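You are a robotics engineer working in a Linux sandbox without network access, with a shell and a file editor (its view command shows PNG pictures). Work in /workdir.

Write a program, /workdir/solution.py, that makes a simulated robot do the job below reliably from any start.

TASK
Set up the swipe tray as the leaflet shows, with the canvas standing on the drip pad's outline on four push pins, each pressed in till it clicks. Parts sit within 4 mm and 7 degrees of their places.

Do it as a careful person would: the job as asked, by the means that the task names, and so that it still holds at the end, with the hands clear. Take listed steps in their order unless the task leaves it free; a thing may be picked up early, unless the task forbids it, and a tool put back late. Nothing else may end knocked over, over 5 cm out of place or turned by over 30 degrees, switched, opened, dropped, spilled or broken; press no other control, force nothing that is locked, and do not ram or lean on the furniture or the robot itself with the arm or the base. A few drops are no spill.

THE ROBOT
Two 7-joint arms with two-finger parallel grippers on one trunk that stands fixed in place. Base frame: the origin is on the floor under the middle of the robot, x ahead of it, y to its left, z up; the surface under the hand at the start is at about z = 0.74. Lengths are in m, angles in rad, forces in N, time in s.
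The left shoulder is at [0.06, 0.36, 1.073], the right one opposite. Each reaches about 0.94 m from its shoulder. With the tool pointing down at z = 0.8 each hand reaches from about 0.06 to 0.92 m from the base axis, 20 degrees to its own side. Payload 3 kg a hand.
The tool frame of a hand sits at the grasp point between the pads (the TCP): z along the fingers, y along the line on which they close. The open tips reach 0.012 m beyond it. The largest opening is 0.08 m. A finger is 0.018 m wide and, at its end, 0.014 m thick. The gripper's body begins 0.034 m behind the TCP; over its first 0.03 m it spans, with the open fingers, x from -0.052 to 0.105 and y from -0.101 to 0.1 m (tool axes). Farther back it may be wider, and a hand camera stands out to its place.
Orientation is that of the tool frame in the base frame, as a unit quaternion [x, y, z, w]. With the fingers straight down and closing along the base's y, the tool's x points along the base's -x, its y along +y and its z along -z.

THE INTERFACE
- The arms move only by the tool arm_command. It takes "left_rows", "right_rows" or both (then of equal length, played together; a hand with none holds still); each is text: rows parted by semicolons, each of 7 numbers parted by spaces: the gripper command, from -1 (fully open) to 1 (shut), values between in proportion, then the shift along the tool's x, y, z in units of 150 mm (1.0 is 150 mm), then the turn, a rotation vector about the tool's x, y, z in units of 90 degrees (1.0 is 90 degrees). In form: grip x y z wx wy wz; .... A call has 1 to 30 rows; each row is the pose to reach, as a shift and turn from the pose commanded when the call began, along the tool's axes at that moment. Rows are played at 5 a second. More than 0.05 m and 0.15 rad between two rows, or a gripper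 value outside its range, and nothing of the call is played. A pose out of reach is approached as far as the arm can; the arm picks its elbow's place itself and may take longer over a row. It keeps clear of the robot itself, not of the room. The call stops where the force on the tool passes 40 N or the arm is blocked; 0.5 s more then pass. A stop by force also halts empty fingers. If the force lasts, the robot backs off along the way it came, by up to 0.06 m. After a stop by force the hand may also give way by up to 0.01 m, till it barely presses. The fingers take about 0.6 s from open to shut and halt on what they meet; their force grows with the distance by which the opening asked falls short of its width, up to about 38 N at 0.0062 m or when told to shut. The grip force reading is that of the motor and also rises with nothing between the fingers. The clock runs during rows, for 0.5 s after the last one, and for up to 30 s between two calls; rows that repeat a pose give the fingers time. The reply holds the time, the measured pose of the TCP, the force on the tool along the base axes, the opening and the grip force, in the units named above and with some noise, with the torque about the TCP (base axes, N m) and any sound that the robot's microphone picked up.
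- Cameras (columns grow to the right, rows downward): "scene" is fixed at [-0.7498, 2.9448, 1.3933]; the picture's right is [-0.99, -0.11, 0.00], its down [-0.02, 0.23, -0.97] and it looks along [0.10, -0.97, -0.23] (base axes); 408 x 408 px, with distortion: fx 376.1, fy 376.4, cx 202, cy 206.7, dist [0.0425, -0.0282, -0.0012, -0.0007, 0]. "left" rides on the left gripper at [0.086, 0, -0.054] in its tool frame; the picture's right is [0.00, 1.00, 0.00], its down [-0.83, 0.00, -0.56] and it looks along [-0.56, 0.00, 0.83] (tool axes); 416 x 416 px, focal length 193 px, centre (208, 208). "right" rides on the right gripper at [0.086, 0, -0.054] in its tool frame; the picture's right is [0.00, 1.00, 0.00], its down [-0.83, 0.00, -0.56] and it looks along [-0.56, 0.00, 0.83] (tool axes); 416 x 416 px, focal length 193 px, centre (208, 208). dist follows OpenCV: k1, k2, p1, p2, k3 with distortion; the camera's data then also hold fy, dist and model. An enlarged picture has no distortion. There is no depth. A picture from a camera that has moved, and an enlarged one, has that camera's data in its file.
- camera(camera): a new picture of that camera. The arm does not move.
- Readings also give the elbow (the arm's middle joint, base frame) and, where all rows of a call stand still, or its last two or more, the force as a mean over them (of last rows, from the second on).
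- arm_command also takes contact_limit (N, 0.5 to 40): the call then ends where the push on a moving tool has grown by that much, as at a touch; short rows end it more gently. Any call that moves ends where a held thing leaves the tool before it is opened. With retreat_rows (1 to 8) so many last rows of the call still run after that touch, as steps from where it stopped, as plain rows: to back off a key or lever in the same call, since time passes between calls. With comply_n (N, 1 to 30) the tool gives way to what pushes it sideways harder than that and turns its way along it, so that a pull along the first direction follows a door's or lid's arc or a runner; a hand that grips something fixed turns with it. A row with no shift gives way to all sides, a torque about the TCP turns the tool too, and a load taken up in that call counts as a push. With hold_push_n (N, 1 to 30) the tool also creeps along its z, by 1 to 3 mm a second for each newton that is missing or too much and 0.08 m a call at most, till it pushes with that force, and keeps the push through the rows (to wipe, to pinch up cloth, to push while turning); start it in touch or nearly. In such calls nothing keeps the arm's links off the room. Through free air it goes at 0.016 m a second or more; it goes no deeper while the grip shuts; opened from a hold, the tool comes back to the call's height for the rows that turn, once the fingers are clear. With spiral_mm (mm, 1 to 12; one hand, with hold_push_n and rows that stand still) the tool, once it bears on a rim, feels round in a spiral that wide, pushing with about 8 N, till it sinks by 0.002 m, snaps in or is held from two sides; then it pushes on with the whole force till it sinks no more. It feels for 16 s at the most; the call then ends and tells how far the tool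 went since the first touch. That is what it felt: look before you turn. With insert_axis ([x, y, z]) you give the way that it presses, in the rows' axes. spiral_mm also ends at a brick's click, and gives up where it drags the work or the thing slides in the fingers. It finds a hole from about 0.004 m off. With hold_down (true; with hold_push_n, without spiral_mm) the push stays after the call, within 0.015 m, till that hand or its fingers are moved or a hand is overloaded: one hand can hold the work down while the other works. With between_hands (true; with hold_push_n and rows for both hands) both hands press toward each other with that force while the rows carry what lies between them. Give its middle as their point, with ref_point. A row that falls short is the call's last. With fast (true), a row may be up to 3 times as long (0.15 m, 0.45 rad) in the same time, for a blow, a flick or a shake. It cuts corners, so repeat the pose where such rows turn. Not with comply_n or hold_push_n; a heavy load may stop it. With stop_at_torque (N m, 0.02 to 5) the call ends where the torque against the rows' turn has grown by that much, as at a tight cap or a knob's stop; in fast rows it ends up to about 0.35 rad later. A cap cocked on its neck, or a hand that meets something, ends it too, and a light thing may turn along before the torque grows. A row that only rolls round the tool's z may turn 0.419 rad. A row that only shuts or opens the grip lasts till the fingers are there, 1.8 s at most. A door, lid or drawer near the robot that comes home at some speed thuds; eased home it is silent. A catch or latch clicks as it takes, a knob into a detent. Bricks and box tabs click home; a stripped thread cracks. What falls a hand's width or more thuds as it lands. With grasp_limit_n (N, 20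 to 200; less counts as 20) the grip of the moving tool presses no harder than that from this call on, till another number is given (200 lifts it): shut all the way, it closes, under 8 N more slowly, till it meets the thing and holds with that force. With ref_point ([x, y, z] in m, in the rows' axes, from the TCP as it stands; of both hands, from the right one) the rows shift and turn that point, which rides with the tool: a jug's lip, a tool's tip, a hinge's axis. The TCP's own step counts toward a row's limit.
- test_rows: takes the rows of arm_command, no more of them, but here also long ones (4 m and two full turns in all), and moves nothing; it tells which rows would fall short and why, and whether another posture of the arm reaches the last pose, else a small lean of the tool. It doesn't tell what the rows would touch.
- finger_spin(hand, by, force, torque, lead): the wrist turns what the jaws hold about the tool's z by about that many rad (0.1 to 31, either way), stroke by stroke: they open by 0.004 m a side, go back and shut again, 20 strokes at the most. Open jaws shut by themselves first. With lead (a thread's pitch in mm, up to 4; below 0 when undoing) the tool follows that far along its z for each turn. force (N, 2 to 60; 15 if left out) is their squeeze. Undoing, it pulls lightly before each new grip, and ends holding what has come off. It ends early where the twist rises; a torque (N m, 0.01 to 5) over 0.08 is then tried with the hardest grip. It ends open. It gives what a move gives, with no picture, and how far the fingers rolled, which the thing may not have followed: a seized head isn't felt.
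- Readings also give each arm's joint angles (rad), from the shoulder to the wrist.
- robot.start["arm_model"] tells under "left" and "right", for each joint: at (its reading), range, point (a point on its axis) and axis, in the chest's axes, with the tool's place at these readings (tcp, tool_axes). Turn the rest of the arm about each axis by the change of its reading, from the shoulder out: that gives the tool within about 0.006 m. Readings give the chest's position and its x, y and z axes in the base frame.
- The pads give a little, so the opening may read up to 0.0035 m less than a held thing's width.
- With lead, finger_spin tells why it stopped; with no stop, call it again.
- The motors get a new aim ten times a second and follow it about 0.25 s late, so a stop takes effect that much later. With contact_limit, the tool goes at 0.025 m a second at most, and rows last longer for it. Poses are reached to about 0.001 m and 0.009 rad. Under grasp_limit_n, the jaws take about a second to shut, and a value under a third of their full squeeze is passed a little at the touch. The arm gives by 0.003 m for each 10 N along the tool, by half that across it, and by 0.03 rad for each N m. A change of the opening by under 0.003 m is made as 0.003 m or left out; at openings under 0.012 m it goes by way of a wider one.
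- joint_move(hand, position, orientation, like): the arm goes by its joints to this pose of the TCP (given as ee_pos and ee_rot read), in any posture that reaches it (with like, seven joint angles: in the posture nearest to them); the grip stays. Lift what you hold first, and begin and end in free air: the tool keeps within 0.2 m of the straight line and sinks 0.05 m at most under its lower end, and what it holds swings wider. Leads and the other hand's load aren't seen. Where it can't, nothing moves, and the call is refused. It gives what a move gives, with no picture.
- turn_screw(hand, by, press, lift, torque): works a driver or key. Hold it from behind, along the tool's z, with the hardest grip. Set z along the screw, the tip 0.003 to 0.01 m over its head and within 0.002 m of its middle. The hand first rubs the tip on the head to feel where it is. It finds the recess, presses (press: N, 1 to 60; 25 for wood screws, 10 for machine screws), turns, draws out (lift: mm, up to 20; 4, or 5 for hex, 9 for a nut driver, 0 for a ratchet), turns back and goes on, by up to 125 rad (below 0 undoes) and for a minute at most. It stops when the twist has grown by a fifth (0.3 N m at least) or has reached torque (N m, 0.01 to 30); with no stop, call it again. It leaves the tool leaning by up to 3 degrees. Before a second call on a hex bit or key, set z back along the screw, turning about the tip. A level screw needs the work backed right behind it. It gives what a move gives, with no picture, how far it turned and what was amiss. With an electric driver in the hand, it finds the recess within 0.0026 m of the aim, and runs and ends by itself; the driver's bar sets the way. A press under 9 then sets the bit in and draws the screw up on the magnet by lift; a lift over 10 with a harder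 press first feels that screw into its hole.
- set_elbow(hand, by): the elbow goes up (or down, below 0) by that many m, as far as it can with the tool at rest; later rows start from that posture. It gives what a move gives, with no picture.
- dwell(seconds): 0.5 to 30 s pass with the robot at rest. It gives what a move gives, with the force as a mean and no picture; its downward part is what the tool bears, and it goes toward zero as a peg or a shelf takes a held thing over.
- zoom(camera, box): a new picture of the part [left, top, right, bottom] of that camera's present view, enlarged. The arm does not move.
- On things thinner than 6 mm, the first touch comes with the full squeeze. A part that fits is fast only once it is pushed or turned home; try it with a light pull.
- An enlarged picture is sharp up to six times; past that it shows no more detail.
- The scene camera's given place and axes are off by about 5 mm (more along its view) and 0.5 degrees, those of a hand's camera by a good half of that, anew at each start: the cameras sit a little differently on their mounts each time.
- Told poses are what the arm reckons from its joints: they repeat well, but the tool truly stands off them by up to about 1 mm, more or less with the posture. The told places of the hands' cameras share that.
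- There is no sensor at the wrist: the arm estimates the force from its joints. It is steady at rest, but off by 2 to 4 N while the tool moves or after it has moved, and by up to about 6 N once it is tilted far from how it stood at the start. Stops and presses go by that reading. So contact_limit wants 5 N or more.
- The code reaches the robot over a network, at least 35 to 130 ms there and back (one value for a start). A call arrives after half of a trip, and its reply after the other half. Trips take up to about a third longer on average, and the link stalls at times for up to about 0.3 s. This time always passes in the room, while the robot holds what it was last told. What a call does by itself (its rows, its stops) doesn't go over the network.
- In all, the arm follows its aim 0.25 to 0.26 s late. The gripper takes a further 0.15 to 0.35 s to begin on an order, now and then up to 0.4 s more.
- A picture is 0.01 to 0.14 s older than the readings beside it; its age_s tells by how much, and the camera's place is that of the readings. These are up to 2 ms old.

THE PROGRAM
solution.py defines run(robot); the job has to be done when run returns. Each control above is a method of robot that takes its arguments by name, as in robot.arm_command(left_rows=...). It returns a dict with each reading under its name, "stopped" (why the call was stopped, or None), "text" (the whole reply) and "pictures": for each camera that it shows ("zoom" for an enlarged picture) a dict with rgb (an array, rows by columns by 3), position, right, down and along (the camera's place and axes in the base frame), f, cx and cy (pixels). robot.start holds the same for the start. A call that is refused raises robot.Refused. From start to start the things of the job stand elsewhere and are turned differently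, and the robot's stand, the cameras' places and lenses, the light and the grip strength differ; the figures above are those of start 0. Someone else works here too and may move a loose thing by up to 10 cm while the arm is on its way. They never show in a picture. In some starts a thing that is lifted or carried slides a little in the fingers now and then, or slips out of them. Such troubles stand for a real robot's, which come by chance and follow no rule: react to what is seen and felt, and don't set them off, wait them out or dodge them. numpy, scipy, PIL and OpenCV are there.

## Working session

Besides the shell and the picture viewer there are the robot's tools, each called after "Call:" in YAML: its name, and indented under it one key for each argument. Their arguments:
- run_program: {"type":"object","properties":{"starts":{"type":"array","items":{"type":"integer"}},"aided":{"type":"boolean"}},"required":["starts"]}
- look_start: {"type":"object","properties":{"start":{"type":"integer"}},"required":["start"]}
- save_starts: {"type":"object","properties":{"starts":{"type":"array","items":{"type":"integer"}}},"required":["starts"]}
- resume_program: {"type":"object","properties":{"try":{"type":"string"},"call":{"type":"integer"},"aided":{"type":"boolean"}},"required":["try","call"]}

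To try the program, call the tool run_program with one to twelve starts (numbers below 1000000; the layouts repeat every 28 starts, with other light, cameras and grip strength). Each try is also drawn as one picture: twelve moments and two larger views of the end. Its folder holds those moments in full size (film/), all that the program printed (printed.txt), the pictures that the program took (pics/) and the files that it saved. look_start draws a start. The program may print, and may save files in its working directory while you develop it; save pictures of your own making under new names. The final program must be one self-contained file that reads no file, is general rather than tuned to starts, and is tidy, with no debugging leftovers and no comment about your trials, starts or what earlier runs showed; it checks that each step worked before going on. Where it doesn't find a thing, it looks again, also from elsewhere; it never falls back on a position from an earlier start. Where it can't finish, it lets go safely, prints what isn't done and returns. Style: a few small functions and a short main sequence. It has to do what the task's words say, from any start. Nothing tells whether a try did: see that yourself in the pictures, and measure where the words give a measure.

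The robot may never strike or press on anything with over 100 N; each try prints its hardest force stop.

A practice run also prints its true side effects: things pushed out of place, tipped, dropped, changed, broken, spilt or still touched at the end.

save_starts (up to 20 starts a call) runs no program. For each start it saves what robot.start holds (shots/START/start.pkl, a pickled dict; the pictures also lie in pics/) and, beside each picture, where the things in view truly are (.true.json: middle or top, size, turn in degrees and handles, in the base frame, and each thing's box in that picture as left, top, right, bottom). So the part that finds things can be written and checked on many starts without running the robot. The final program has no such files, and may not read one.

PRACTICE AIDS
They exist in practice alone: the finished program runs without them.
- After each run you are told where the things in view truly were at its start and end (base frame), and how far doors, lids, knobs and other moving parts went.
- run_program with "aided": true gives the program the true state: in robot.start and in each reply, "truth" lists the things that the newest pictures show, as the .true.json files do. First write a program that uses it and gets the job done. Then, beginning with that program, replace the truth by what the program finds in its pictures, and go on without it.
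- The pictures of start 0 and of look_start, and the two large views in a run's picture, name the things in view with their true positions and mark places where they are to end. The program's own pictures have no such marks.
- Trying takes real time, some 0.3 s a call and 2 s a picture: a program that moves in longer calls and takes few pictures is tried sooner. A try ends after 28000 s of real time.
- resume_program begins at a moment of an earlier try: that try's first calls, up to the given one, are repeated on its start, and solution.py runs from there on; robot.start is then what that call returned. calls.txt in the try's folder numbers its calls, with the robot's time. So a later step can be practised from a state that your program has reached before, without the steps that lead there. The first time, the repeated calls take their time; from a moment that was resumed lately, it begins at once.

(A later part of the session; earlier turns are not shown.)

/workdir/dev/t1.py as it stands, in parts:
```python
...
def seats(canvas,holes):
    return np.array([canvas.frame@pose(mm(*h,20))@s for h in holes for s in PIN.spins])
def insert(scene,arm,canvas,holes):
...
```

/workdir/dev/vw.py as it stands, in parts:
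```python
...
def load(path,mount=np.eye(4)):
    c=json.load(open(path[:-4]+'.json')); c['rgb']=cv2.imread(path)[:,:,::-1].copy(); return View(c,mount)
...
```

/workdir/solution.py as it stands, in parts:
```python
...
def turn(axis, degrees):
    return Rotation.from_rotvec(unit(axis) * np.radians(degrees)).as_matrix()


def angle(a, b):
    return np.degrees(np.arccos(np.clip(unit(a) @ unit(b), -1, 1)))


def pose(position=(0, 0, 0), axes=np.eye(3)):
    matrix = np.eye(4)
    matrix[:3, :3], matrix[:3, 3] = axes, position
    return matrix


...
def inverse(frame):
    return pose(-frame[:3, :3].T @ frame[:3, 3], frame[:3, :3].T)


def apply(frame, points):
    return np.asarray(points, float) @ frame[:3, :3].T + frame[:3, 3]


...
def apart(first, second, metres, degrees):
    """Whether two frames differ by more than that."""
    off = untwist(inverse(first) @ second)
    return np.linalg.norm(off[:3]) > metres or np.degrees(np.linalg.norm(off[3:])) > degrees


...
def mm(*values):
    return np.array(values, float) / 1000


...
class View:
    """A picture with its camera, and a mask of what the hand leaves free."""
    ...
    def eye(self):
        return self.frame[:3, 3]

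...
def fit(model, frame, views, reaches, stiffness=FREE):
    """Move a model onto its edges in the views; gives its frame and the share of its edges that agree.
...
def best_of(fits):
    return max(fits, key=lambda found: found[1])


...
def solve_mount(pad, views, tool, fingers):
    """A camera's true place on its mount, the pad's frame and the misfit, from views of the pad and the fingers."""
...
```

Call:
run_program:
  starts: [201,202,208,209,211,212,213,214,215,216,217,218]
  aided: false

```text
start 201: the program ran to its end; ended at 1352 s after 714 calls; force stops 1, the hardest at 45 N; side effects: none; picture: runs/047_start201/film.png
truly, at the start (base frame, m): small blank canvas middle [0.488, 0.456, 0.757], turned -60.0 degrees; white paint pot middle [0.675, -0.342, 0.762], turned 175.0 degrees; copper paint pot middle [0.505, -0.145, 0.771], turned -90.0 degrees; teal paint pot middle [0.574, -0.276, 0.771], turned 31.0 degrees; navy paint pot middle [0.405, -0.155, 0.771], turned -155.0 degrees; umber paint pot middle [0.492, -0.275, 0.771], turned -23.0 degrees; yellow paint pot middle [0.396, -0.251, 0.771], turned -91.0 degrees; swipe card middle [0.667, -0.15, 0.787], turned 0.0 degrees; dotting stylus middle [0.664, -0.246, 0.814], turned -90.0 degrees; giant push pin middle [0.685, 0.391, 0.761], turned 35.0 degrees; giant push pin middle [0.645, 0.54, 0.754], turned 64.0 degrees; giant push pin middle [0.692, 0.274, 0.761], turned -176.0 degrees; swipe tray middle [0.52, 0.115, 0.773], turned -90.0 degrees; swipe board middle [0.535, 0.115, 0.767], turned -90.0 degrees; swipe tray leaflet middle [0.872, 0.094, 0.873], turned -77.0 degrees
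truly, at the end (base frame, m): small blank canvas middle [0.477, 0.115, 0.785], turned -90.0 degrees; white paint pot middle [0.62, 0.265, 0.775], turned -124.0 degrees; copper paint pot middle [0.62, 0.206, 0.775], turned -134.0 degrees; teal paint pot middle [0.619, 0.145, 0.775], turned 91.0 degrees; navy paint pot middle [0.62, 0.085, 0.775], turned 175.0 degrees; umber paint pot middle [0.621, 0.025, 0.775], turned -53.0 degrees; yellow paint pot middle [0.621, -0.035, 0.775], turned -136.0 degrees; swipe card middle [0.476, 0.273, 0.791], turned 90.0 degrees; dotting stylus middle [0.48, -0.044, 0.818], turned -88.0 degrees; giant push pin middle [0.538, 0.202, 0.77], turned -120.0 degrees; giant push pin middle [0.416, 0.201, 0.769], turned -149.0 degrees; giant push pin middle [0.417, 0.028, 0.77], turned 121.0 degrees; giant push pin middle [0.539, 0.029, 0.769], turned 76.0 degrees
Trying again: the pin has slipped out.
Trying again: something has been moved.
The swipe tray is set up.

start 202: the program ran to its end; ended at 1340 s after 673 calls; force stops 0; side effects: none; picture: runs/047_start202/film.png
truly, at the start (base frame, m): small blank canvas middle [0.467, 0.378, 0.757], turned -95.0 degrees; white paint pot middle [0.655, -0.204, 0.771], turned 14.0 degrees; copper paint pot middle [0.555, -0.195, 0.771], turned -90.0 degrees; teal paint pot middle [0.439, -0.198, 0.771], turned 122.0 degrees; navy paint pot middle [0.517, -0.393, 0.762], turned 180.0 degrees; umber paint pot middle [0.555, -0.29, 0.771], turned -90.0 degrees; yellow paint pot middle [0.47, -0.273, 0.771], turned 176.0 degrees; swipe card middle [0.717, -0.2, 0.787], turned 0.0 degrees; dotting stylus middle [0.714, -0.296, 0.814], turned -90.0 degrees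; giant push pin middle [0.587, 0.491, 0.752], turned 130.0 degrees; giant push pin middle [0.591, 0.291, 0.761], turned 81.0 degrees; giant push pin middle [0.742, 0.293, 0.761], turned -61.0 degrees; giant push pin middle [0.62, 0.383, 0.761], turned -41.0 degrees; swipe tray middle [0.57, 0.065, 0.773], turned -90.0 degrees; swipe board middle [0.585, 0.065, 0.767], turned -90.0 degrees; swipe tray leaflet middle [0.88, 0.016, 0.873], turned -93.0 degrees
truly, at the end (base frame, m): small blank canvas middle [0.526, 0.065, 0.785], turned -90.0 degrees; white paint pot middle [0.67, 0.215, 0.775], turned 58.0 degrees; copper paint pot middle [0.67, 0.156, 0.775], turned -150.0 degrees; teal paint pot middle [0.67, 0.096, 0.775], turned 88.0 degrees; navy paint pot middle [0.67, 0.035, 0.775], turned -11.0 degrees; umber paint pot middle [0.671, -0.024, 0.775], turned -105.0 degrees; yellow paint pot middle [0.671, -0.085, 0.775], turned 147.0 degrees; swipe card middle [0.527, 0.222, 0.791], turned 90.0 degrees; dotting stylus middle [0.529, -0.095, 0.818], turned -89.0 degrees; giant push pin middle [0.464, 0.151, 0.769], turned -117.0 degrees; giant push pin middle [0.465, -0.022, 0.77], turned 15.0 degrees; giant push pin middle [0.586, 0.152, 0.77], turned -149.0 degrees; giant push pin middle [0.587, -0.021, 0.769], turned 45.0 degrees
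Trying again: the pin cannot be put down as it is held.
The swipe tray is set up.

start 208: the program ran to its end; ended at 1265 s after 654 calls; force stops 0; side effects: none; picture: runs/047_start208/film.png
truly, at the start (base frame, m): small blank canvas middle [0.473, 0.255, 0.757], turned -136.0 degrees; white paint pot middle [0.59, -0.345, 0.771], turned -90.0 degrees; copper paint pot middle [0.496, -0.324, 0.771], turned -66.0 degrees; teal paint pot middle [0.741, -0.513, 0.761], turned 54.0 degrees; navy paint pot middle [0.4, -0.367, 0.771], turned 56.0 degrees; umber paint pot middle [0.505, -0.47, 0.771], turned -33.0 degrees; yellow paint pot middle [0.391, -0.465, 0.771], turned -54.0 degrees; swipe card middle [0.667, -0.35, 0.787], turned 0.0 degrees; dotting stylus middle [0.664, -0.446, 0.814], turned -90.0 degrees; giant push pin middle [0.722, 0.277, 0.752], turned 5.0 degrees; giant push pin middle [0.716, 0.316, 0.752], turned 10.0 degrees; giant push pin middle [0.617, 0.41, 0.752], turned 108.0 degrees; giant push pin middle [0.67, 0.143, 0.761], turned -53.0 degrees; swipe tray leaflet middle [0.825, -0.086, 0.873], turned -88.0 degrees; swipe tray middle [0.52, -0.085, 0.773], turned -90.0 degrees; swipe board middle [0.535, -0.085, 0.767], turned -90.0 degrees
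truly, at the end (base frame, m): small blank canvas middle [0.477, -0.085, 0.785], turned -90.0 degrees; white paint pot middle [0.622, 0.065, 0.775], turned -116.0 degrees; copper paint pot middle [0.622, 0.005, 0.775], turned -79.0 degrees; teal paint pot middle [0.621, -0.055, 0.775], turned 164.0 degrees; navy paint pot middle [0.622, -0.116, 0.775], turned 26.0 degrees; umber paint pot middle [0.622, -0.176, 0.775], turned -33.0 degrees; yellow paint pot middle [0.622, -0.235, 0.775], turned -54.0 degrees; swipe card middle [0.477, 0.074, 0.791], turned 90.0 degrees; dotting stylus middle [0.48, -0.244, 0.818], turned -74.0 degrees; giant push pin middle [0.416, 0.001, 0.769], turned 3.0 degrees; giant push pin middle [0.539, -0.172, 0.769], turned -168.0 degrees; giant push pin middle [0.538, 0.001, 0.77], turned 105.0 degrees; giant push pin middle [0.417, -0.172, 0.77], turned 31.0 degrees
The swipe tray is set up.

start 209: the program ran to its end; ended at 1201 s after 596 calls; force stops 0; side effects: none; picture: runs/047_start209/film.png
truly, at the start (base frame, m): small blank canvas middle [0.44, 0.27, 0.757], turned 0.0 degrees; white paint pot middle [0.54, -0.295, 0.771], turned -90.0 degrees; copper paint pot middle [0.457, -0.313, 0.771], turned 164.0 degrees; teal paint pot middle [0.6, -0.493, 0.762], turned 171.0 degrees; navy paint pot middle [0.366, -0.367, 0.771], turned 135.0 degrees; umber paint pot middle [0.455, -0.39, 0.771], turned -90.0 degrees; yellow paint pot middle [0.336, -0.49, 0.761], turned -179.0 degrees; swipe card middle [0.617, -0.3, 0.787], turned 0.0 degrees; dotting stylus middle [0.615, -0.396, 0.814], turned -90.0 degrees; giant push pin middle [0.627, 0.363, 0.761], turned 52.0 degrees; giant push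 pin middle [0.595, 0.293, 0.768], turned -90.0 degrees; giant push pin middle [0.595, 0.246, 0.768], turned -90.0 degrees; giant push pin middle [0.613, 0.194, 0.767], turned 43.0 degrees; swipe tray middle [0.47, -0.035, 0.773], turned -90.0 degrees; swipe board middle [0.485, -0.035, 0.767], turned -90.0 degrees; swipe tray leaflet middle [0.788, -0.085, 0.873], turned -94.0 degrees
truly, at the end (base frame, m): small blank canvas middle [0.427, -0.035, 0.785], turned 90.0 degrees; white paint pot middle [0.571, 0.114, 0.775], turned -135.0 degrees; copper paint pot middle [0.571, 0.054, 0.775], turned 150.0 degrees; teal paint pot middle [0.572, -0.006, 0.775], turned 20.0 degrees; navy paint pot middle [0.571, -0.067, 0.775], turned 75.0 degrees; umber paint pot middle [0.57, -0.126, 0.775], turned -90.0 degrees; yellow paint pot middle [0.571, -0.187, 0.775], turned 34.0 degrees; swipe card middle [0.427, 0.125, 0.791], turned 90.0 degrees; dotting stylus middle [0.427, -0.193, 0.818], turned -74.0 degrees; giant push pin middle [0.489, 0.051, 0.77], turned 44.0 degrees; giant push pin middle [0.366, -0.121, 0.77], turned -75.0 degrees; giant push pin middle [0.367, 0.052, 0.769], turned -105.0 degrees; giant push pin middle [0.488, -0.122, 0.769], turned 46.0 degrees
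The swipe tray is set up.

start 211: the program ran to its end; ended at 1345 s after 692 calls; force stops 0; side effects: none; picture: runs/047_start211/film.png
truly, at the start (base frame, m): small blank canvas middle [0.56, 0.263, 0.757], turned -175.0 degrees; white paint pot middle [0.69, -0.295, 0.771], turned -90.0 degrees; copper paint pot middle [0.619, -0.274, 0.771], turned -121.0 degrees; teal paint pot middle [0.682, -0.425, 0.771], turned -60.0 degrees; navy paint pot middle [0.52, -0.295, 0.771], turned -90.0 degrees; umber paint pot middle [0.556, -0.364, 0.771], turned 164.0 degrees; yellow paint pot middle [0.496, -0.44, 0.771], turned -106.0 degrees; swipe card middle [0.767, -0.3, 0.787], turned 0.0 degrees; dotting stylus middle [0.764, -0.396, 0.814], turned -90.0 degrees; giant push pin middle [0.769, 0.204, 0.761], turned -164.0 degrees; giant push pin middle [0.832, 0.099, 0.752], turned 7.0 degrees; giant push pin middle [0.633, 0.412, 0.752], turned 74.0 degrees; giant push pin middle [0.815, 0.338, 0.754], turned 14.0 degrees; swipe tray middle [0.62, -0.035, 0.773], turned -90.0 degrees; swipe board middle [0.635, -0.035, 0.767], turned -90.0 degrees
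truly, at the end (base frame, m): small blank canvas middle [0.577, -0.035, 0.785], turned 90.0 degrees; white paint pot middle [0.72, 0.115, 0.775], turned -75.0 degrees; copper paint pot middle [0.72, 0.055, 0.775], turned -136.0 degrees; teal paint pot middle [0.721, -0.006, 0.775], turned -91.0 degrees; navy paint pot middle [0.72, -0.066, 0.775], turned -135.0 degrees; umber paint pot middle [0.72, -0.126, 0.775], turned 141.0 degrees; yellow paint pot middle [0.721, -0.185, 0.775], turned -106.0 degrees; swipe card middle [0.577, 0.123, 0.791], turned -90.0 degrees; dotting stylus middle [0.579, -0.192, 0.818], turned -104.0 degrees; giant push pin middle [0.638, -0.122, 0.769], turned -105.0 degrees; giant push pin middle [0.516, 0.052, 0.769], turned 76.0 degrees; giant push pin middle [0.516, -0.121, 0.77], turned 90.0 degrees; giant push pin middle [0.638, 0.051, 0.769], turned 165.0 degrees
Trying again: the left arm finds no free way.
Trying again: something has been moved.
The swipe tray is set up.

start 212: the program ran to its end; ended at 1287 s after 670 calls; force stops 0; side effects: none; picture: runs/047_start212/film.png
truly, at the start (base frame, m): small blank canvas middle [0.481, 0.367, 0.757], turned -161.0 degrees; white paint pot middle [0.59, -0.295, 0.771], turned -90.0 degrees; copper paint pot middle [0.505, -0.295, 0.771], turned -90.0 degrees; teal paint pot middle [0.612, -0.43, 0.771], turned -150.0 degrees; navy paint pot middle [0.38, -0.299, 0.771], turned 6.0 degrees; umber paint pot middle [0.495, -0.382, 0.771], turned 54.0 degrees; yellow paint pot middle [0.396, -0.418, 0.771], turned 160.0 degrees; swipe card middle [0.667, -0.3, 0.787], turned 0.0 degrees; dotting stylus middle [0.664, -0.396, 0.814], turned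 -90.0 degrees; giant push pin middle [0.745, 0.299, 0.756], turned -34.0 degrees; giant push pin middle [0.475, 0.207, 0.761], turned 52.0 degrees; giant push pin middle [0.404, 0.213, 0.761], turned -177.0 degrees; giant push pin middle [0.606, 0.229, 0.761], turned 104.0 degrees; swipe tray middle [0.52, -0.035, 0.773], turned -90.0 degrees; swipe board middle [0.535, -0.035, 0.767], turned -90.0 degrees; swipe tray leaflet middle [0.855, -0.087, 0.873], turned -85.0 degrees
truly, at the end (base frame, m): small blank canvas middle [0.476, -0.036, 0.785], turned 91.0 degrees; white paint pot middle [0.621, 0.114, 0.775], turned -134.0 degrees; copper paint pot middle [0.62, 0.054, 0.775], turned -119.0 degrees; teal paint pot middle [0.62, -0.005, 0.775], turned -164.0 degrees; navy paint pot middle [0.62, -0.065, 0.775], turned -54.0 degrees; umber paint pot middle [0.621, -0.125, 0.775], turned 43.0 degrees; yellow paint pot middle [0.621, -0.185, 0.775], turned 161.0 degrees; swipe card middle [0.477, 0.121, 0.791], turned 90.0 degrees; dotting stylus middle [0.48, -0.193, 0.818], turned -60.0 degrees; giant push pin middle [0.538, -0.122, 0.77], turned 120.0 degrees; giant push pin middle [0.537, 0.051, 0.769], turned 46.0 degrees; giant push pin middle [0.416, -0.123, 0.769], turned 61.0 degrees
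Trying again: the card has slipped out.
The swipe tray is set up.

start 213: the program ran to its end; ended at 1423 s after 716 calls; force stops 1, the hardest at 40 N; side effects: none; picture: runs/047_start213/film.png
truly, at the start (base frame, m): small blank canvas middle [0.54, 0.22, 0.757], turned 0.0 degrees; white paint pot middle [0.799, -0.359, 0.762], turned 73.0 degrees; copper paint pot middle [0.563, -0.353, 0.771], turned -19.0 degrees; teal paint pot middle [0.612, -0.431, 0.771], turned -84.0 degrees; navy paint pot middle [0.426, -0.344, 0.771], turned 21.0 degrees; umber paint pot middle [0.536, -0.544, 0.762], turned -178.0 degrees; yellow paint pot middle [0.441, -0.433, 0.771], turned -104.0 degrees; swipe card middle [0.717, -0.35, 0.787], turned 0.0 degrees; dotting stylus middle [0.715, -0.446, 0.814], turned -90.0 degrees; giant push pin middle [0.739, 0.007, 0.761], turned -33.0 degrees; giant push pin middle [0.72, 0.24, 0.761], turned 170.0 degrees; giant push pin middle [0.777, 0.181, 0.756], turned 17.0 degrees; giant push pin middle [0.555, 0.368, 0.756], turned 111.0 degrees; swipe tray middle [0.57, -0.085, 0.773], turned -90.0 degrees; swipe board middle [0.585, -0.085, 0.767], turned -90.0 degrees
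truly, at the end (base frame, m): small blank canvas middle [0.527, -0.086, 0.785], turned -89.0 degrees; white paint pot middle [0.672, 0.065, 0.775], turned 15.0 degrees; copper paint pot middle [0.671, 0.004, 0.775], turned -19.0 degrees; teal paint pot middle [0.672, -0.055, 0.775], turned -99.0 degrees; navy paint pot middle [0.671, -0.115, 0.775], turned -8.0 degrees; umber paint pot middle [0.672, -0.177, 0.775], turned 64.0 degrees; yellow paint pot middle [0.672, -0.234, 0.775], turned -119.0 degrees; swipe card middle [0.527, 0.07, 0.791], turned -90.0 degrees; dotting stylus middle [0.527, -0.245, 0.818], turned -74.0 degrees; giant push pin middle [0.465, 0.0, 0.77], turned -106.0 degrees; giant push pin middle [0.587, 0.001, 0.769], turned 166.0 degrees; giant push pin middle [0.467, -0.173, 0.769], turned -84.0 degrees; giant push pin middle [0.589, -0.172, 0.77], turned -14.0 degrees
Trying again: the left hand was held up.
The swipe tray is set up.

start 214: the program ran to its end; ended at 1268 s after 651 calls; force stops 0; side effects: none; picture: runs/047_start214/film.png
truly, at the start (base frame, m): small blank canvas middle [0.44, 0.37, 0.757], turned 0.0 degrees; white paint pot middle [0.535, -0.176, 0.771], turned 92.0 degrees; copper paint pot middle [0.455, -0.195, 0.771], turned -90.0 degrees; teal paint pot middle [0.634, -0.393, 0.761], turned -4.0 degrees; navy paint pot middle [0.47, -0.274, 0.771], turned -80.0 degrees; umber paint pot middle [0.339, -0.341, 0.771], turned -26.0 degrees; yellow paint pot middle [0.363, -0.268, 0.771], turned -2.0 degrees; swipe card middle [0.617, -0.2, 0.787], turned 0.0 degrees; dotting stylus middle [0.615, -0.296, 0.814], turned -90.0 degrees; giant push pin middle [0.514, 0.487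, 0.754], turned 129.0 degrees; giant push pin middle [0.646, 0.191, 0.761], turned -168.0 degrees; giant push pin middle [0.638, 0.396, 0.761], turned 8.0 degrees; giant push pin middle [0.665, 0.318, 0.756], turned 11.0 degrees; swipe tray middle [0.47, 0.065, 0.773], turned -90.0 degrees; swipe board middle [0.485, 0.065, 0.767], turned -90.0 degrees; swipe tray leaflet middle [0.811, 0.092, 0.873], turned -91.0 degrees
truly, at the end (base frame, m): small blank canvas middle [0.428, 0.064, 0.785], turned -90.0 degrees; white paint pot middle [0.57, 0.215, 0.775], turned 77.0 degrees; copper paint pot middle [0.57, 0.155, 0.775], turned -120.0 degrees; teal paint pot middle [0.57, 0.093, 0.775], turned 131.0 degrees; navy paint pot middle [0.571, 0.035, 0.775], turned -79.0 degrees; umber paint pot middle [0.571, -0.026, 0.775], turned -86.0 degrees; yellow paint pot middle [0.571, -0.086, 0.775], turned -92.0 degrees; swipe card middle [0.426, 0.222, 0.791], turned -90.0 degrees; dotting stylus middle [0.429, -0.095, 0.818], turned -60.0 degrees; giant push pin middle [0.367, -0.022, 0.769], turned 29.0 degrees; giant push pin middle [0.367, 0.15, 0.77], turned 15.0 degrees; giant push pin middle [0.489, -0.022, 0.77], turned 178.0 degrees; giant push pin middle [0.489, 0.151, 0.769], turned 91.0 degrees
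Trying again: something has been moved.
The swipe tray is set up.

start 215: the program ran to its end; ended at 1289 s after 666 calls; force stops 0; side effects: none; picture: runs/047_start215/film.png
truly, at the start (base frame, m): small blank canvas middle [0.471, 0.288, 0.757], turned 82.0 degrees; white paint pot middle [0.589, -0.373, 0.771], turned -14.0 degrees; copper paint pot middle [0.505, -0.295, 0.771], turned -90.0 degrees; teal paint pot middle [0.649, -0.493, 0.761], turned 18.0 degrees; navy paint pot middle [0.434, -0.325, 0.771], turned -153.0 degrees; umber paint pot middle [0.505, -0.39, 0.771], turned -90.0 degrees; yellow paint pot middle [0.42, -0.43, 0.771], turned 138.0 degrees; swipe card middle [0.667, -0.3, 0.787], turned 0.0 degrees; dotting stylus middle [0.664, -0.396, 0.814], turned -90.0 degrees; giant push pin middle [0.69, 0.169, 0.761], turned 15.0 degrees; giant push pin middle [0.659, 0.355, 0.762], turned 18.0 degrees; giant push pin middle [0.61, 0.356, 0.761], turned 88.0 degrees; giant push pin middle [0.716, 0.292, 0.752], turned -173.0 degrees; swipe tray middle [0.52, -0.035, 0.773], turned -90.0 degrees; swipe board middle [0.535, -0.035, 0.767], turned -90.0 degrees; swipe tray leaflet middle [0.847, -0.08, 0.873], turned -86.0 degrees
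truly, at the end (base frame, m): small blank canvas middle [0.477, -0.036, 0.785], turned 90.0 degrees; white paint pot middle [0.621, 0.114, 0.775], turned -14.0 degrees; copper paint pot middle [0.622, 0.054, 0.775], turned -120.0 degrees; teal paint pot middle [0.622, -0.006, 0.775], turned -78.0 degrees; navy paint pot middle [0.621, -0.066, 0.775], turned -168.0 degrees; umber paint pot middle [0.621, -0.126, 0.775], turned -105.0 degrees; yellow paint pot middle [0.622, -0.185, 0.775], turned 123.0 degrees; swipe card middle [0.478, 0.123, 0.791], turned 90.0 degrees; dotting stylus middle [0.48, -0.193, 0.818], turned -58.0 degrees; giant push pin middle [0.538, -0.122, 0.77], turned -44.0 degrees; giant push pin middle [0.537, 0.051, 0.769], turned -74.0 degrees; giant push pin middle [0.415, 0.051, 0.77], turned -105.0 degrees; giant push pin middle [0.416, -0.122, 0.769], turned 136.0 degrees
Trying again: the card has slipped out.
The swipe tray is set up.

start 216: the program ran to its end; ended at 1262 s after 617 calls; force stops 0; side effects: none; picture: runs/047_start216/film.png
truly, at the start (base frame, m): small blank canvas middle [0.447, 0.372, 0.757], turned -117.0 degrees; white paint pot middle [0.59, -0.245, 0.771], turned -90.0 degrees; copper paint pot middle [0.49, -0.233, 0.771], turned 59.0 degrees; teal paint pot middle [0.575, -0.375, 0.771], turned 174.0 degrees; umber paint pot middle [0.499, -0.351, 0.771], turned 97.0 degrees; swipe card middle [0.667, -0.25, 0.787], turned 0.0 degrees; dotting stylus middle [0.664, -0.346, 0.814], turned -90.0 degrees; giant push pin middle [0.675, 0.243, 0.761], turned -2.0 degrees; giant push pin middle [0.617, 0.374, 0.761], turned -167.0 degrees; giant push pin middle [0.745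, 0.306, 0.752], turned -169.0 degrees; giant push pin middle [0.62, 0.229, 0.761], turned -168.0 degrees; swipe tray leaflet middle [0.829, 0.013, 0.873], turned -92.0 degrees; swipe board middle [0.535, 0.015, 0.767], turned -90.0 degrees; swipe tray middle [0.52, 0.015, 0.773], turned -90.0 degrees
truly, at the end (base frame, m): small blank canvas middle [0.477, 0.015, 0.785], turned -91.0 degrees; white paint pot middle [0.621, 0.165, 0.775], turned 180.0 degrees; copper paint pot middle [0.621, 0.104, 0.775], turned 17.0 degrees; teal paint pot middle [0.62, 0.045, 0.775], turned 154.0 degrees; navy paint pot middle [0.621, -0.015, 0.775], turned -124.0 degrees; umber paint pot middle [0.621, -0.076, 0.775], turned 82.0 degrees; yellow paint pot middle [0.621, -0.137, 0.775], turned 152.0 degrees; swipe card middle [0.477, 0.172, 0.791], turned -90.0 degrees; dotting stylus middle [0.48, -0.143, 0.818], turned -88.0 degrees; giant push pin middle [0.415, -0.071, 0.769], turned 59.0 degrees; giant push pin middle [0.537, -0.072, 0.77], turned 89.0 degrees; giant push pin middle [0.417, 0.102, 0.77], turned -165.0 degrees; giant push pin middle [0.539, 0.1, 0.769], turned -60.0 degrees
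The swipe tray is set up.

start 217: the program ran to its end; ended at 1314 s after 677 calls; force stops 2, the hardest at 40 N; side effects: none; picture: runs/047_start217/film.png
truly, at the start (base frame, m): small blank canvas middle [0.45, 0.418, 0.757], turned 56.0 degrees; white paint pot middle [0.593, -0.395, 0.762], turned 174.0 degrees; copper paint pot middle [0.486, -0.177, 0.771], turned -167.0 degrees; teal paint pot middle [0.695, -0.392, 0.762], turned -8.0 degrees; navy paint pot middle [0.39, -0.169, 0.771], turned 103.0 degrees; umber paint pot middle [0.505, -0.29, 0.771], turned -90.0 degrees; yellow paint pot middle [0.375, -0.259, 0.771], turned 54.0 degrees; swipe card middle [0.667, -0.2, 0.787], turned 0.0 degrees; dotting stylus middle [0.664, -0.296, 0.814], turned -90.0 degrees; giant push pin middle [0.713, 0.224, 0.752], turned 1.0 degrees; giant push pin middle [0.676, 0.496, 0.752], turned -170.0 degrees; giant push pin middle [0.635, 0.274, 0.761], turned -89.0 degrees; giant push pin middle [0.736, 0.342, 0.752], turned -37.0 degrees; swipe tray middle [0.52, 0.065, 0.773], turned -90.0 degrees; swipe board middle [0.535, 0.065, 0.767], turned -90.0 degrees; swipe tray leaflet middle [0.831, 0.037, 0.873], turned -91.0 degrees
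truly, at the end (base frame, m): small blank canvas middle [0.476, 0.063, 0.785], turned -90.0 degrees; white paint pot middle [0.621, 0.214, 0.775], turned -80.0 degrees; copper paint pot middle [0.621, 0.156, 0.775], turned 164.0 degrees; teal paint pot middle [0.622, 0.095, 0.775], turned 175.0 degrees; navy paint pot middle [0.621, 0.035, 0.775], turned 73.0 degrees; umber paint pot middle [0.622, -0.026, 0.775], turned -119.0 degrees; yellow paint pot middle [0.622, -0.085, 0.775], turned -36.0 degrees; swipe card middle [0.476, 0.222, 0.791], turned 90.0 degrees; dotting stylus middle [0.478, -0.092, 0.818], turned -87.0 degrees; giant push pin middle [0.416, -0.023, 0.77], turned 91.0 degrees; giant push pin middle [0.538, -0.023, 0.769], turned 59.0 degrees; giant push pin middle [0.537, 0.15, 0.77], turned 149.0 degrees; giant push pin middle [0.415, 0.15, 0.769], turned -148.0 degrees
Trying again: the fingers missed the canvas.
The swipe tray is set up.

start 218: the program ran to its end; ended at 1670 s after 892 calls; force stops 0; side effects: none; picture: runs/047_start218/film.png
truly, at the start (base frame, m): small blank canvas middle [0.546, 0.367, 0.757], turned 12.0 degrees; white paint pot middle [0.71, -0.184, 0.771], turned 144.0 degrees; copper paint pot middle [0.589, -0.186, 0.771], turned 0.0 degrees; teal paint pot middle [0.795, -0.392, 0.761], turned 178.0 degrees; navy paint pot middle [0.708, -0.319, 0.771], turned 64.0 degrees; umber paint pot middle [0.622, -0.274, 0.771], turned 12.0 degrees; yellow paint pot middle [0.482, -0.311, 0.771], turned 136.0 degrees; swipe card middle [0.767, -0.2, 0.787], turned 0.0 degrees; dotting stylus middle [0.764, -0.296, 0.814], turned -90.0 degrees; giant push pin middle [0.723, 0.335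, 0.761], turned 73.0 degrees; giant push pin middle [0.723, 0.403, 0.761], turned -19.0 degrees; giant push pin middle [0.863, 0.272, 0.752], turned -164.0 degrees; giant push pin middle [0.816, 0.324, 0.756], turned -162.0 degrees; swipe tray middle [0.62, 0.065, 0.773], turned -90.0 degrees; swipe board middle [0.635, 0.065, 0.767], turned -90.0 degrees
truly, at the end (base frame, m): small blank canvas middle [0.577, 0.064, 0.785], turned -90.0 degrees; white paint pot middle [0.721, 0.213, 0.775], turned 175.0 degrees; copper paint pot middle [0.721, 0.153, 0.775], turned -27.0 degrees; teal paint pot middle [0.721, 0.094, 0.775], turned -3.0 degrees; navy paint pot middle [0.721, 0.035, 0.775], turned 64.0 degrees; umber paint pot middle [0.721, -0.026, 0.775], turned -3.0 degrees; yellow paint pot middle [0.721, -0.086, 0.775], turned 91.0 degrees; swipe card middle [0.577, 0.22, 0.791], turned 90.0 degrees; dotting stylus middle [0.578, -0.093, 0.818], turned -103.0 degrees; giant push pin middle [0.515, 0.15, 0.77], turned -148.0 degrees; giant push pin middle [0.638, -0.022, 0.77], turned 29.0 degrees; giant push pin middle [0.637, 0.151, 0.769], turned 78.0 degrees; giant push pin middle [0.516, -0.023, 0.769], turned -137.0 degrees
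Trying again: the left hand was held up.
Trying again: the pin has slipped out.
Trying again: the copper pot has slipped out.
Trying again: the teal pot has slipped out.
The swipe tray is set up.
```

```bash
cd /workdir && ls runs/047_start213 runs/047_start213/film | head -40; ls runs/047_start213/pics | tail -12
```

```text
runs/047_start213:
calls.txt
film
film.png
pics
printed.txt
solution.py

runs/047_start213/film:
00_0s.png
01_40s.png
02_95s.png
03_152s.png
04_223s.png
05_320s.png
06_448s.png
07_648s.png
08_894s.png
09_1050s.png
10_1230s.png
11_1423s.png
757_zoom.json
757_zoom.png
759_zoom.json
759_zoom.png
762_zoom.json
762_zoom.png
764_zoom.json
764_zoom.png
767_zoom.json
767_zoom.png
769_zoom.json
769_zoom.png
```

View /workdir/runs/047_start213/film.png

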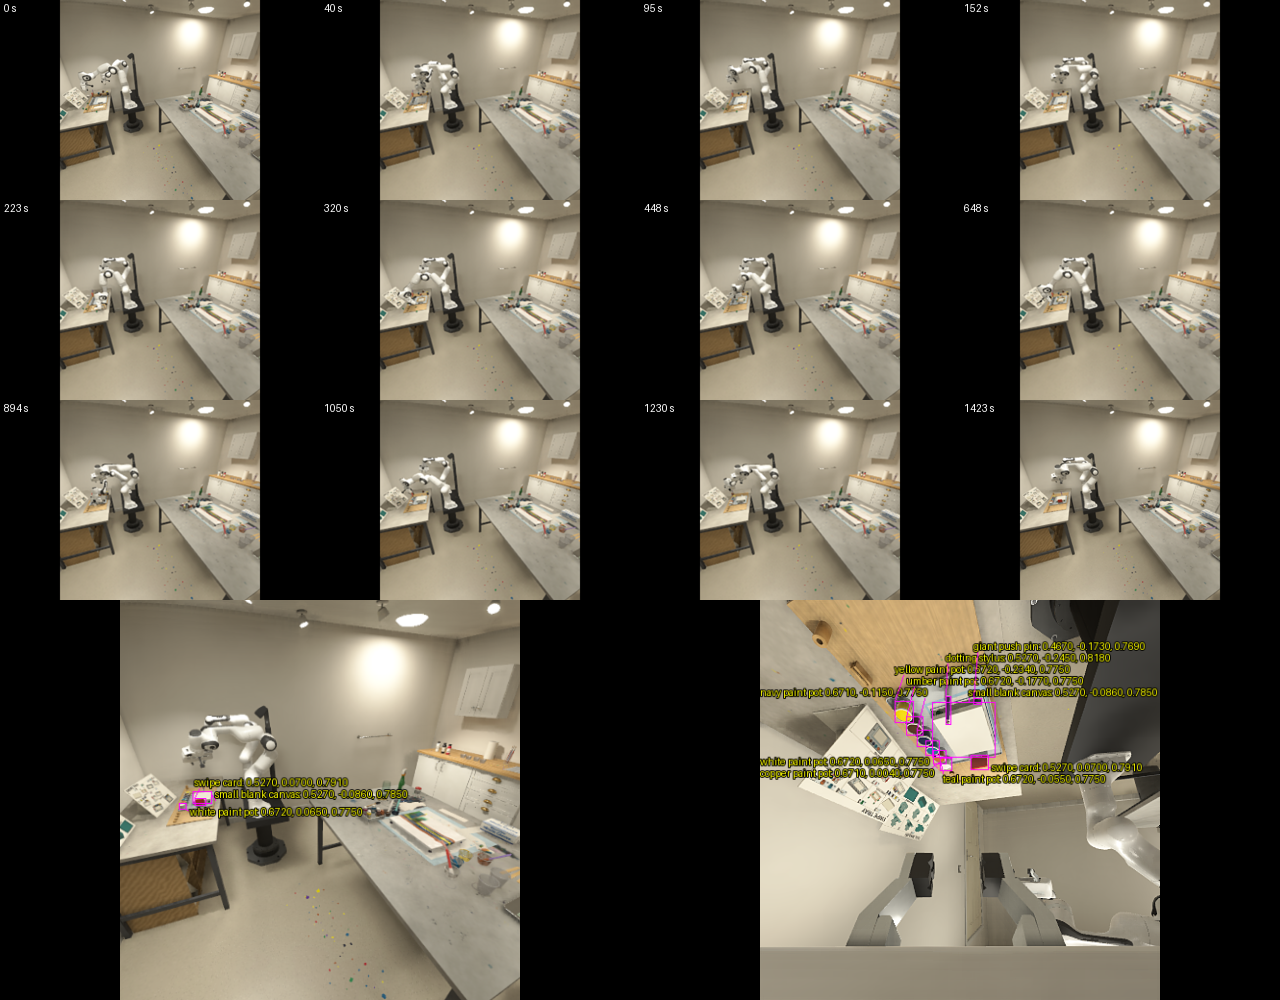

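```bash
cd /workdir && cat > /tmp/lean.py <<'E'
import glob,json,sys,numpy as np
from PIL import Image
sys.path.insert(0,'/workdir')
import solution as S
tray={201:(.52,.115),202:(.57,.065),208:(.52,-.085),209:(.47,-.035),211:(.62,-.035),212:(.52,-.035),213:(.57,-.085),214:(.47,.065),215:(.52,-.035),216:(.52,.015),217:(.52,.065),218:(.62,.065)}
ims=[]
for n,(x,y) in tray.items():
    fs=sorted(glob.glob(f'runs/047_start{n}/pics/*_zoom.png'),key=lambda f:int(f.split('/')[-1].split('_')[0]))[-4:]
    vs=[]
    for f in fs:
        d=json.load(open(f[:-3]+'json')); d['rgb']=np.array(Image.open(f).convert('RGB'))
        vs.append(S.View(d,np.eye(4)))
    for v in vs: v.trust=.01
    B=S.pose((x-.043,y,.753))
    out=[]
    for m,v in ((S.CARD,vs[:2]),(S.STYLUS,vs[2:])):
        fr,a=S.fit(m,B@m.seats[0],v,(8,6,4,3,2,1.5,1.3))
        out.append('%.1f deg (%.2f)'%(S.angle(fr[:3,2],S.Z),a))
    print(n,'card',out[0],'stylus',out[1])
    if n in(213,218): ims.append(np.hstack([v.rgb.astype(np.uint8) for v in vs]))
Image.fromarray(np.vstack(ims)).resize((1400,700)).save('/tmp/a.png')
E
python3 /tmp/lean.py
```

```text
201 card 2.6 deg (0.71) stylus 2.5 deg (0.52)
202 card 5.6 deg (0.68) stylus 2.7 deg (0.51)
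208 card 3.0 deg (0.71) stylus 2.1 deg (0.54)
209 card 2.7 deg (0.65) stylus 0.9 deg (0.54)
211 card 5.6 deg (0.68) stylus 3.2 deg (0.52)
212 card 0.5 deg (0.79) stylus 1.8 deg (0.52)
213 card 2.1 deg (0.63) stylus 3.2 deg (0.55)
214 card 4.5 deg (0.67) stylus 2.1 deg (0.50)
215 card 4.9 deg (0.71) stylus 2.9 deg (0.49)
216 card 8.0 deg (0.63) stylus 2.6 deg (0.50)
217 card 1.6 deg (0.71) stylus 1.0 deg (0.50)
218 card 4.4 deg (0.67) stylus 1.1 deg (0.52)
```

View /tmp/a.png

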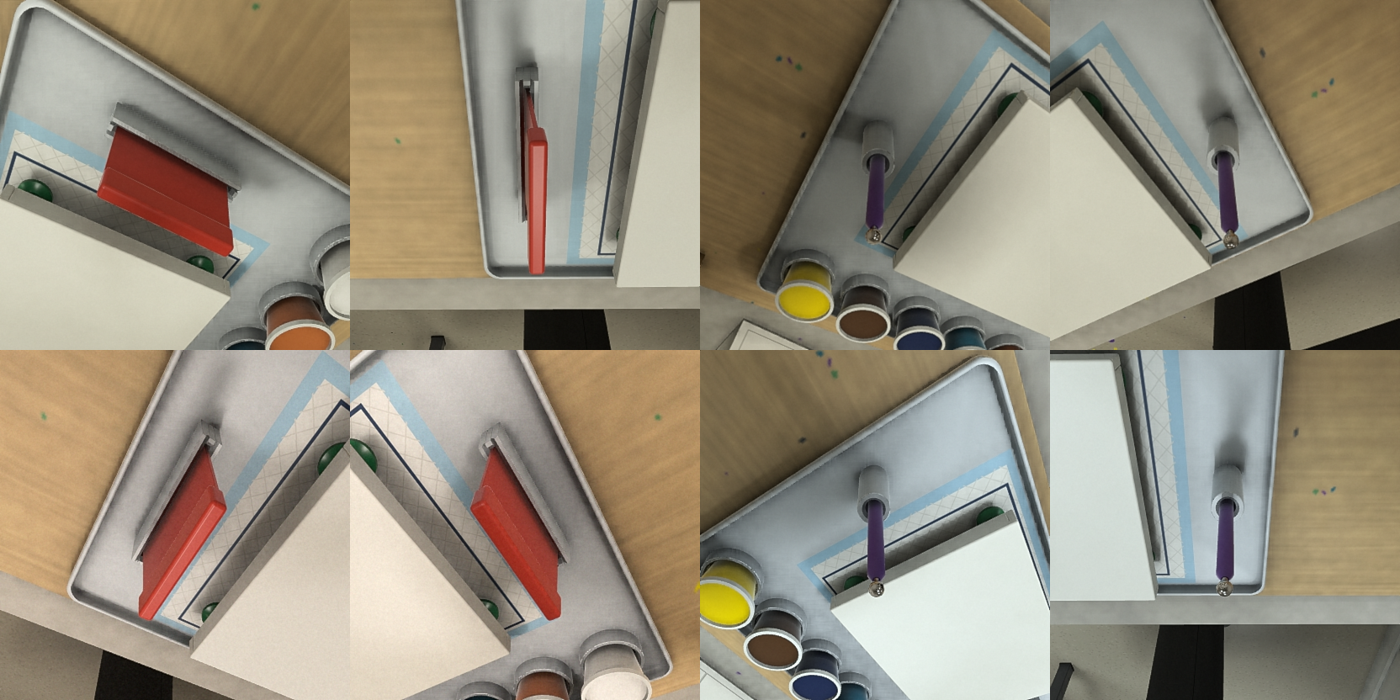

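```bash
cd /workdir && grep -n zoom runs/047_start216/calls.txt | head -12 | cut -c1-150; grep -n zoom runs/047_start216/calls.txt | tail -4 | cut -c1-150; cat > /tmp/lean2.py <<'E'
import glob,json,sys,pickle,numpy as np
from PIL import Image
sys.path.insert(0,'/workdir')
import solution as S
from scipy.spatial.transform import Rotation as R
tray={201:(.52,.115),202:(.57,.065),208:(.52,-.085),209:(.47,-.035),211:(.62,-.035),212:(.52,-.035),213:(.57,-.085),214:(.47,.065),215:(.52,-.035),216:(.52,.015),217:(.52,.065),218:(.62,.065)}
st=pickle.load(open(sorted(glob.glob('shots/*/start.pkl'))[0],'rb'))
cam=S.inverse(S.pose(st['left_ee_pos'],R.from_quat(st['left_ee_rot']).as_matrix()))@S.View(st['pictures']['left'],np.eye(4)).told
def load(f,m=np.eye(4),b=1):
    d=json.load(open(f[:-3]+'json')); d['rgb']=np.array(Image.open(f).convert('RGB')); return S.View(d,m,b)
for n,(x,y) in tray.items():
    fs=sorted(glob.glob(f'runs/047_start{n}/pics/*_zoom.png'),key=lambda f:int(f.split('/')[-1].split('_')[0]))
    B=S.pose((x-.043,y,.753))
    first=[load(f) for f in fs[:10]]
    k=next(i for i,v in enumerate(first) if not S.apart(v.told@S.inverse(cam),S.pose(B[:3,3]+[0,0,.16],S.turn(S.Y,40)@S.DOWN),.03,2))
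    mount,pad,mis=S.solve_mount(B,first[k-3:k],first[k].told@S.inverse(cam),first[k])
    vs=[load(f,mount) for f in fs[-4:-2]]
    fr,a=S.best_of(S.fit(S.CARD,pad@S.pose(S.mm(0,158,0),S.turn(S.X,t))@S.pose(S.mm(0,0,38),S.turn(S.Z,90)),vs,(2,1.5)+S.FINE) for t in(-8,-4,0,4,8))
    print(n,'misfit %.1f'%(mis*1e3),'card %.1f deg (%.2f)'%(S.angle(fr[:3,2],S.Z),a),np.round(1e3*S.apply(S.inverse(pad),fr[:3,3])-[0,158,38],1))
E
python3 /tmp/lean2.py
```

```text
4:4 6.4 s zoom
7:7 11.1 s zoom
9:9 13.8 s zoom
11:11 17.8 s zoom
13:13 23.0 s zoom
15:15 26.0 s zoom
18:18 33.3 s zoom
20:20 36.5 s zoom
22:22 41.6 s zoom
24:24 44.6 s zoom
27:27 51.7 s zoom
29:29 53.4 s zoom
609:609 1245.1 s zoom
611:611 1249.1 s zoom
614:614 1255.2 s zoom
616:616 1259.2 s zoom
201 misfit 0.2 card 0.4 deg (0.59) [ 0.9 -0.6  9.8]
202 misfit 0.2 card 1.5 deg (0.64) [-0.1 -1.1 10.6]
208 misfit 0.2 card 1.8 deg (0.53) [ 0.4  1.4 -1.4]
209 misfit 0.2 card 4.4 deg (0.54) [ 1.8 -0.7 -0.7]
211 misfit 0.2 card 2.8 deg (0.62) [0.6 0.1 1.7]
212 misfit 0.1 card 1.1 deg (0.57) [ 0.1 -2.1  1.6]
213 misfit 0.2 card 6.4 deg (0.61) [ 0.5 -2.5 -1.1]
214 misfit 0.1 card 2.7 deg (0.58) [-0.7 -0.3  0.2]
215 misfit 0.2 card 4.2 deg (0.53) [ 0.6 -0.2  1.3]
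216 misfit 0.1 card 1.0 deg (0.66) [-0.2 -0.9 10.4]
217 misfit 0.2 card 2.0 deg (0.64) [ 0.3 -0.8  2. ]
218 misfit 0.1 card 3.8 deg (0.60) [ 1.4 -3.1  0.3]
```

```bash
cd /workdir && head -5 runs/047_start201/calls.txt; for n in 201 213 217 218; do echo == $n; grep -n -i -E 'stop|force|block|refus' runs/047_start$n/calls.txt | head; grep -n dwell runs/047_start$n/calls.txt; done; cat runs/047_start201/pics/$(ls runs/047_start201/pics | grep json | head -1); ls runs/047_start201/pics | sed 's/.*_//' | sort | uniq -c; cat dev/dbg.py | head -60
```

```text
1 1.1 s arm_command
2 4.4 s joint_move
3 5.5 s arm_command
4 8.2 s joint_move
5 8.3 s zoom
== 201
140:140 263.6 s dwell
143:143 267.3 s dwell
476:476 887.8 s dwell
477:477 888.8 s dwell
== 213
67:67 171.0 s dwell
69:69 173.1 s dwell
== 217
52:52 114.4 s dwell
55:55 118.3 s dwell
== 218
53:53 114.3 s dwell
55:55 116.4 s dwell
143:143 298.5 s dwell
146:146 301.5 s dwell
595:595 1071.3 s dwell
596:596 1072.4 s dwell
669:669 1217.6 s dwell
670:670 1218.7 s dwell
{"position": [0.3588, 0.337, 1.0605], "right": [-0.0009, 1.0, -0.0012], "down": [0.828, 0.0014, 0.5607], "along": [0.5607, -0.0005, -0.828], "f": 193.2, "cx": 208.0, "cy": 208.0, "age_s": 0.023}      1 left.json
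      1 left.png
      1 right.json
      1 right.png
      1 scene.json
      1 scene.png
    197 zoom.json
    197 zoom.png


# ---- debugging aids
import pickle, time
np.set_printoptions(precision=4, suppress=True, linewidth=200)
LOG = open('log.txt', 'w')
STORE = []
CALLS = [0]
TRUE = []
WALL = []
LAST = {}
TRACE = []
def against(name, *frames):
    if not TRUE or not TRUE[0]: return ''
    key = name.replace(' pot', ' paint pot'); c = [t for t in TRUE[0] if key in t['name'] and 'holder' not in t['name']]
    if not c: return 'unseen'
    mid = lambda f: apply(f, [0, 0, -0.005 * (name == 'pin')])
    TRUE[1:] = [frames]
    t = min(c, key=lambda t: np.linalg.norm(np.array(t['centre']) - mid(frames[0])))
    return 'ERR ' + ' '.join(str(np.round((mid(f) - t['centre']) * 1000, 1).tolist()) for f in frames) + ' tilt %s/' % t.get('tilt') + '/'.join('%.1f' % angle(f[:3, 2], Z) for f in frames)
def note(*args, views=(), model=None, frame=None, truth=None):
    if truth: args = (*args, against(*truth))
    out = []
    for a in args:
        if isinstance(a, np.ndarray) and a.shape == (4, 4):
            if frame is None: frame = a
            out.append('[%.1f %.1f %.1f | tilt %.1f dir %.1f yaw %.1f]' % (*(a[:3, 3] * 1000), angle(a[:3, 2], Z), np.degrees(np.arctan2(a[1, 2], a[0, 2])), heading(a)))
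        elif isinstance(a, np.ndarray): out.append(str(np.round(a * 1000, 1).tolist()))
        elif isinstance(a, float): out.append('%.4g' % a)
        else: out.append(str(a))
    tag = ''
    if views:
        tag = '#%d' % len(STORE)
        name = [k for k, v in {**globals(), **POTS}.items() if v is model and v is not None] or ([tuple(tuple(np.round(s.at[:2] * 1000, 1).tolist()) for s in model.solids[1:])] if model else [])
        STORE.append(dict(truth=TRUE[:1], frames=truth[1:] if truth else None, args=out, frame=frame, model=name[0] if name else None, views=[dict(vars(v), rgb=np.clip(v.rgb, 0, 255).astype(np.uint8), blurred={}, screen=None) for v in views]))
        pickle.dump(STORE[-1], open('v%03d.pkl' % (len(STORE) - 1), 'wb')); STORE[-1] = None
    print('c%d' % CALLS[0], *out, tag, file=LOG, flush=True)
class Counted:
    def __init__(self, robot): self.robot = robot; self.start = robot.start; self.Refused = robot.Refused; self.TRUTH = [robot.start.get('truth')]
    def __getattr__(self, name):
        def call(**k):
            CALLS[0] += 1
            try: r = getattr(self.robot, name)(**k)
            except self.Refused as e:
                note('   REFUSED', name, str(e)[:200], k.get('hand'), LAST.get(k.get('hand')), np.round(k.get('like', []), 2).tolist(), np.round(k.get('position', []), 3).tolist()); raise
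            for side in ('left', 'right'):
                if side + '_joint angles' in r:
                    if TRACE and np.abs(np.array(LAST.get(side, 0)) - r[side + '_joint angles']).max() > 0.02: note('      ', name, side, r[side + '_joint angles'], r[side + '_elbow'], r[side + '_ee_pos'], np.round(k.get('like', []), 2).tolist())
                    LAST[side] = r[side + '_joint angles']
            if r.get('truth') and r.get('pictures'): TRUE[:] = [r['truth']]
            extra = [l for l in r['text'].split('\n') if l and l != 'taken' and 'cx and cy' not in l and not l.startswith(('head pan', 'hardest press', 'stops so', 'left', 'right', 'chest', 'time', 'pictures'))]
            if 'right_joint angles' in r and WALL:
                scene = WALL[0]; gap = scene.right.links(np.array(r['right_joint angles'])[None])[0][:, 1].min() - scene.corner[1]
                if gap < WALL[1] - 0.003: WALL[1] = gap; note('WALL', name, float(gap))
            if extra: note('   ', name, [e[:70] for e in extra])
            return r
        return call

def save_state(scene):
    WALL[:] = [scene, WALL[1] if WALL else 0.06]
```

```bash
cd /workdir && sed -n 54,70p runs/047_start213/calls.txt | tr '\n' ';'; echo; sed -n 42,56p runs/047_start217/calls.txt| tr '\n' ';'; echo; sed -n 42,56p runs/047_start218/calls.txt| tr '\n' ';'; echo; sed -n 125,143p runs/047_start201/calls.txt| tr '\n' ';'; python3 - <<'E'
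import glob,numpy as np
from PIL import Image
rows=[]
for n,c in ((213,67),(217,52),(218,53),(201,140)):
    L=[l.split() for l in open(f'runs/047_start{n}/calls.txt')]
    z=[int(l[0]) for l in L if l[3]=='zoom']
    fs=sorted(glob.glob(f'runs/047_start{n}/pics/*_zoom.png'),key=lambda f:int(f.split('/')[-1].split('_')[0]))
    k=sum(x<c for x in z)
    print(n,z[k-3:k+1])
    rows.append(np.hstack([np.array(Image.open(f).convert('RGB').resize((330,330))) for f in fs[k-3:k+1]]))
Image.fromarray(np.vstack(rows)).save('/tmp/a.png')
E
```

```text
54 142.7 s zoom;55 146.3 s joint_move;56 146.4 s zoom;57 151.9 s joint_move;58 154.5 s joint_move;59 154.6 s zoom;60 158.4 s joint_move;61 158.5 s zoom;62 162.3 s joint_move;63 163.1 s arm_command;64 164.3 s arm_command;65 164.4 s zoom;66 169.9 s arm_command;67 171.0 s dwell;68 172.0 s arm_command;69 173.1 s dwell;70 174.2 s arm_command;
42 96.3 s joint_move;43 96.4 s zoom;44 99.9 s joint_move;45 99.9 s zoom;46 104.8 s joint_move;47 105.5 s arm_command;48 106.7 s arm_command;49 106.7 s zoom;50 112.4 s arm_command;51 113.3 s arm_command;52 114.4 s dwell;53 115.5 s arm_command;54 117.3 s arm_command;55 118.3 s dwell;56 119.4 s arm_command;
42 78.3 s zoom;43 95.4 s joint_move;44 97.7 s joint_move;45 97.8 s zoom;46 101.3 s joint_move;47 101.4 s zoom;48 105.4 s joint_move;49 106.2 s arm_command;50 107.4 s arm_command;51 107.5 s zoom;52 113.2 s arm_command;53 114.3 s dwell;54 115.3 s arm_command;55 116.4 s dwell;56 117.5 s arm_command;
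125 233.1 s zoom;126 237.1 s joint_move;127 237.1 s zoom;128 243.6 s joint_move;129 243.7 s zoom;130 247.4 s joint_move;131 247.5 s zoom;132 252.2 s joint_move;133 253.0 s arm_command;134 254.1 s arm_command;135 254.2 s zoom;136 256.9 s arm_command;137 257.9 s arm_command;138 260.5 s arm_command;139 262.6 s arm_command;140 263.6 s dwell;141 265.3 s arm_command;142 266.2 s arm_command;143 267.3 s dwell;213 [59, 61, 65, 72]
217 [43, 45, 49, 58]
218 [45, 47, 51, 58]
201 [129, 131, 135, 146]
```

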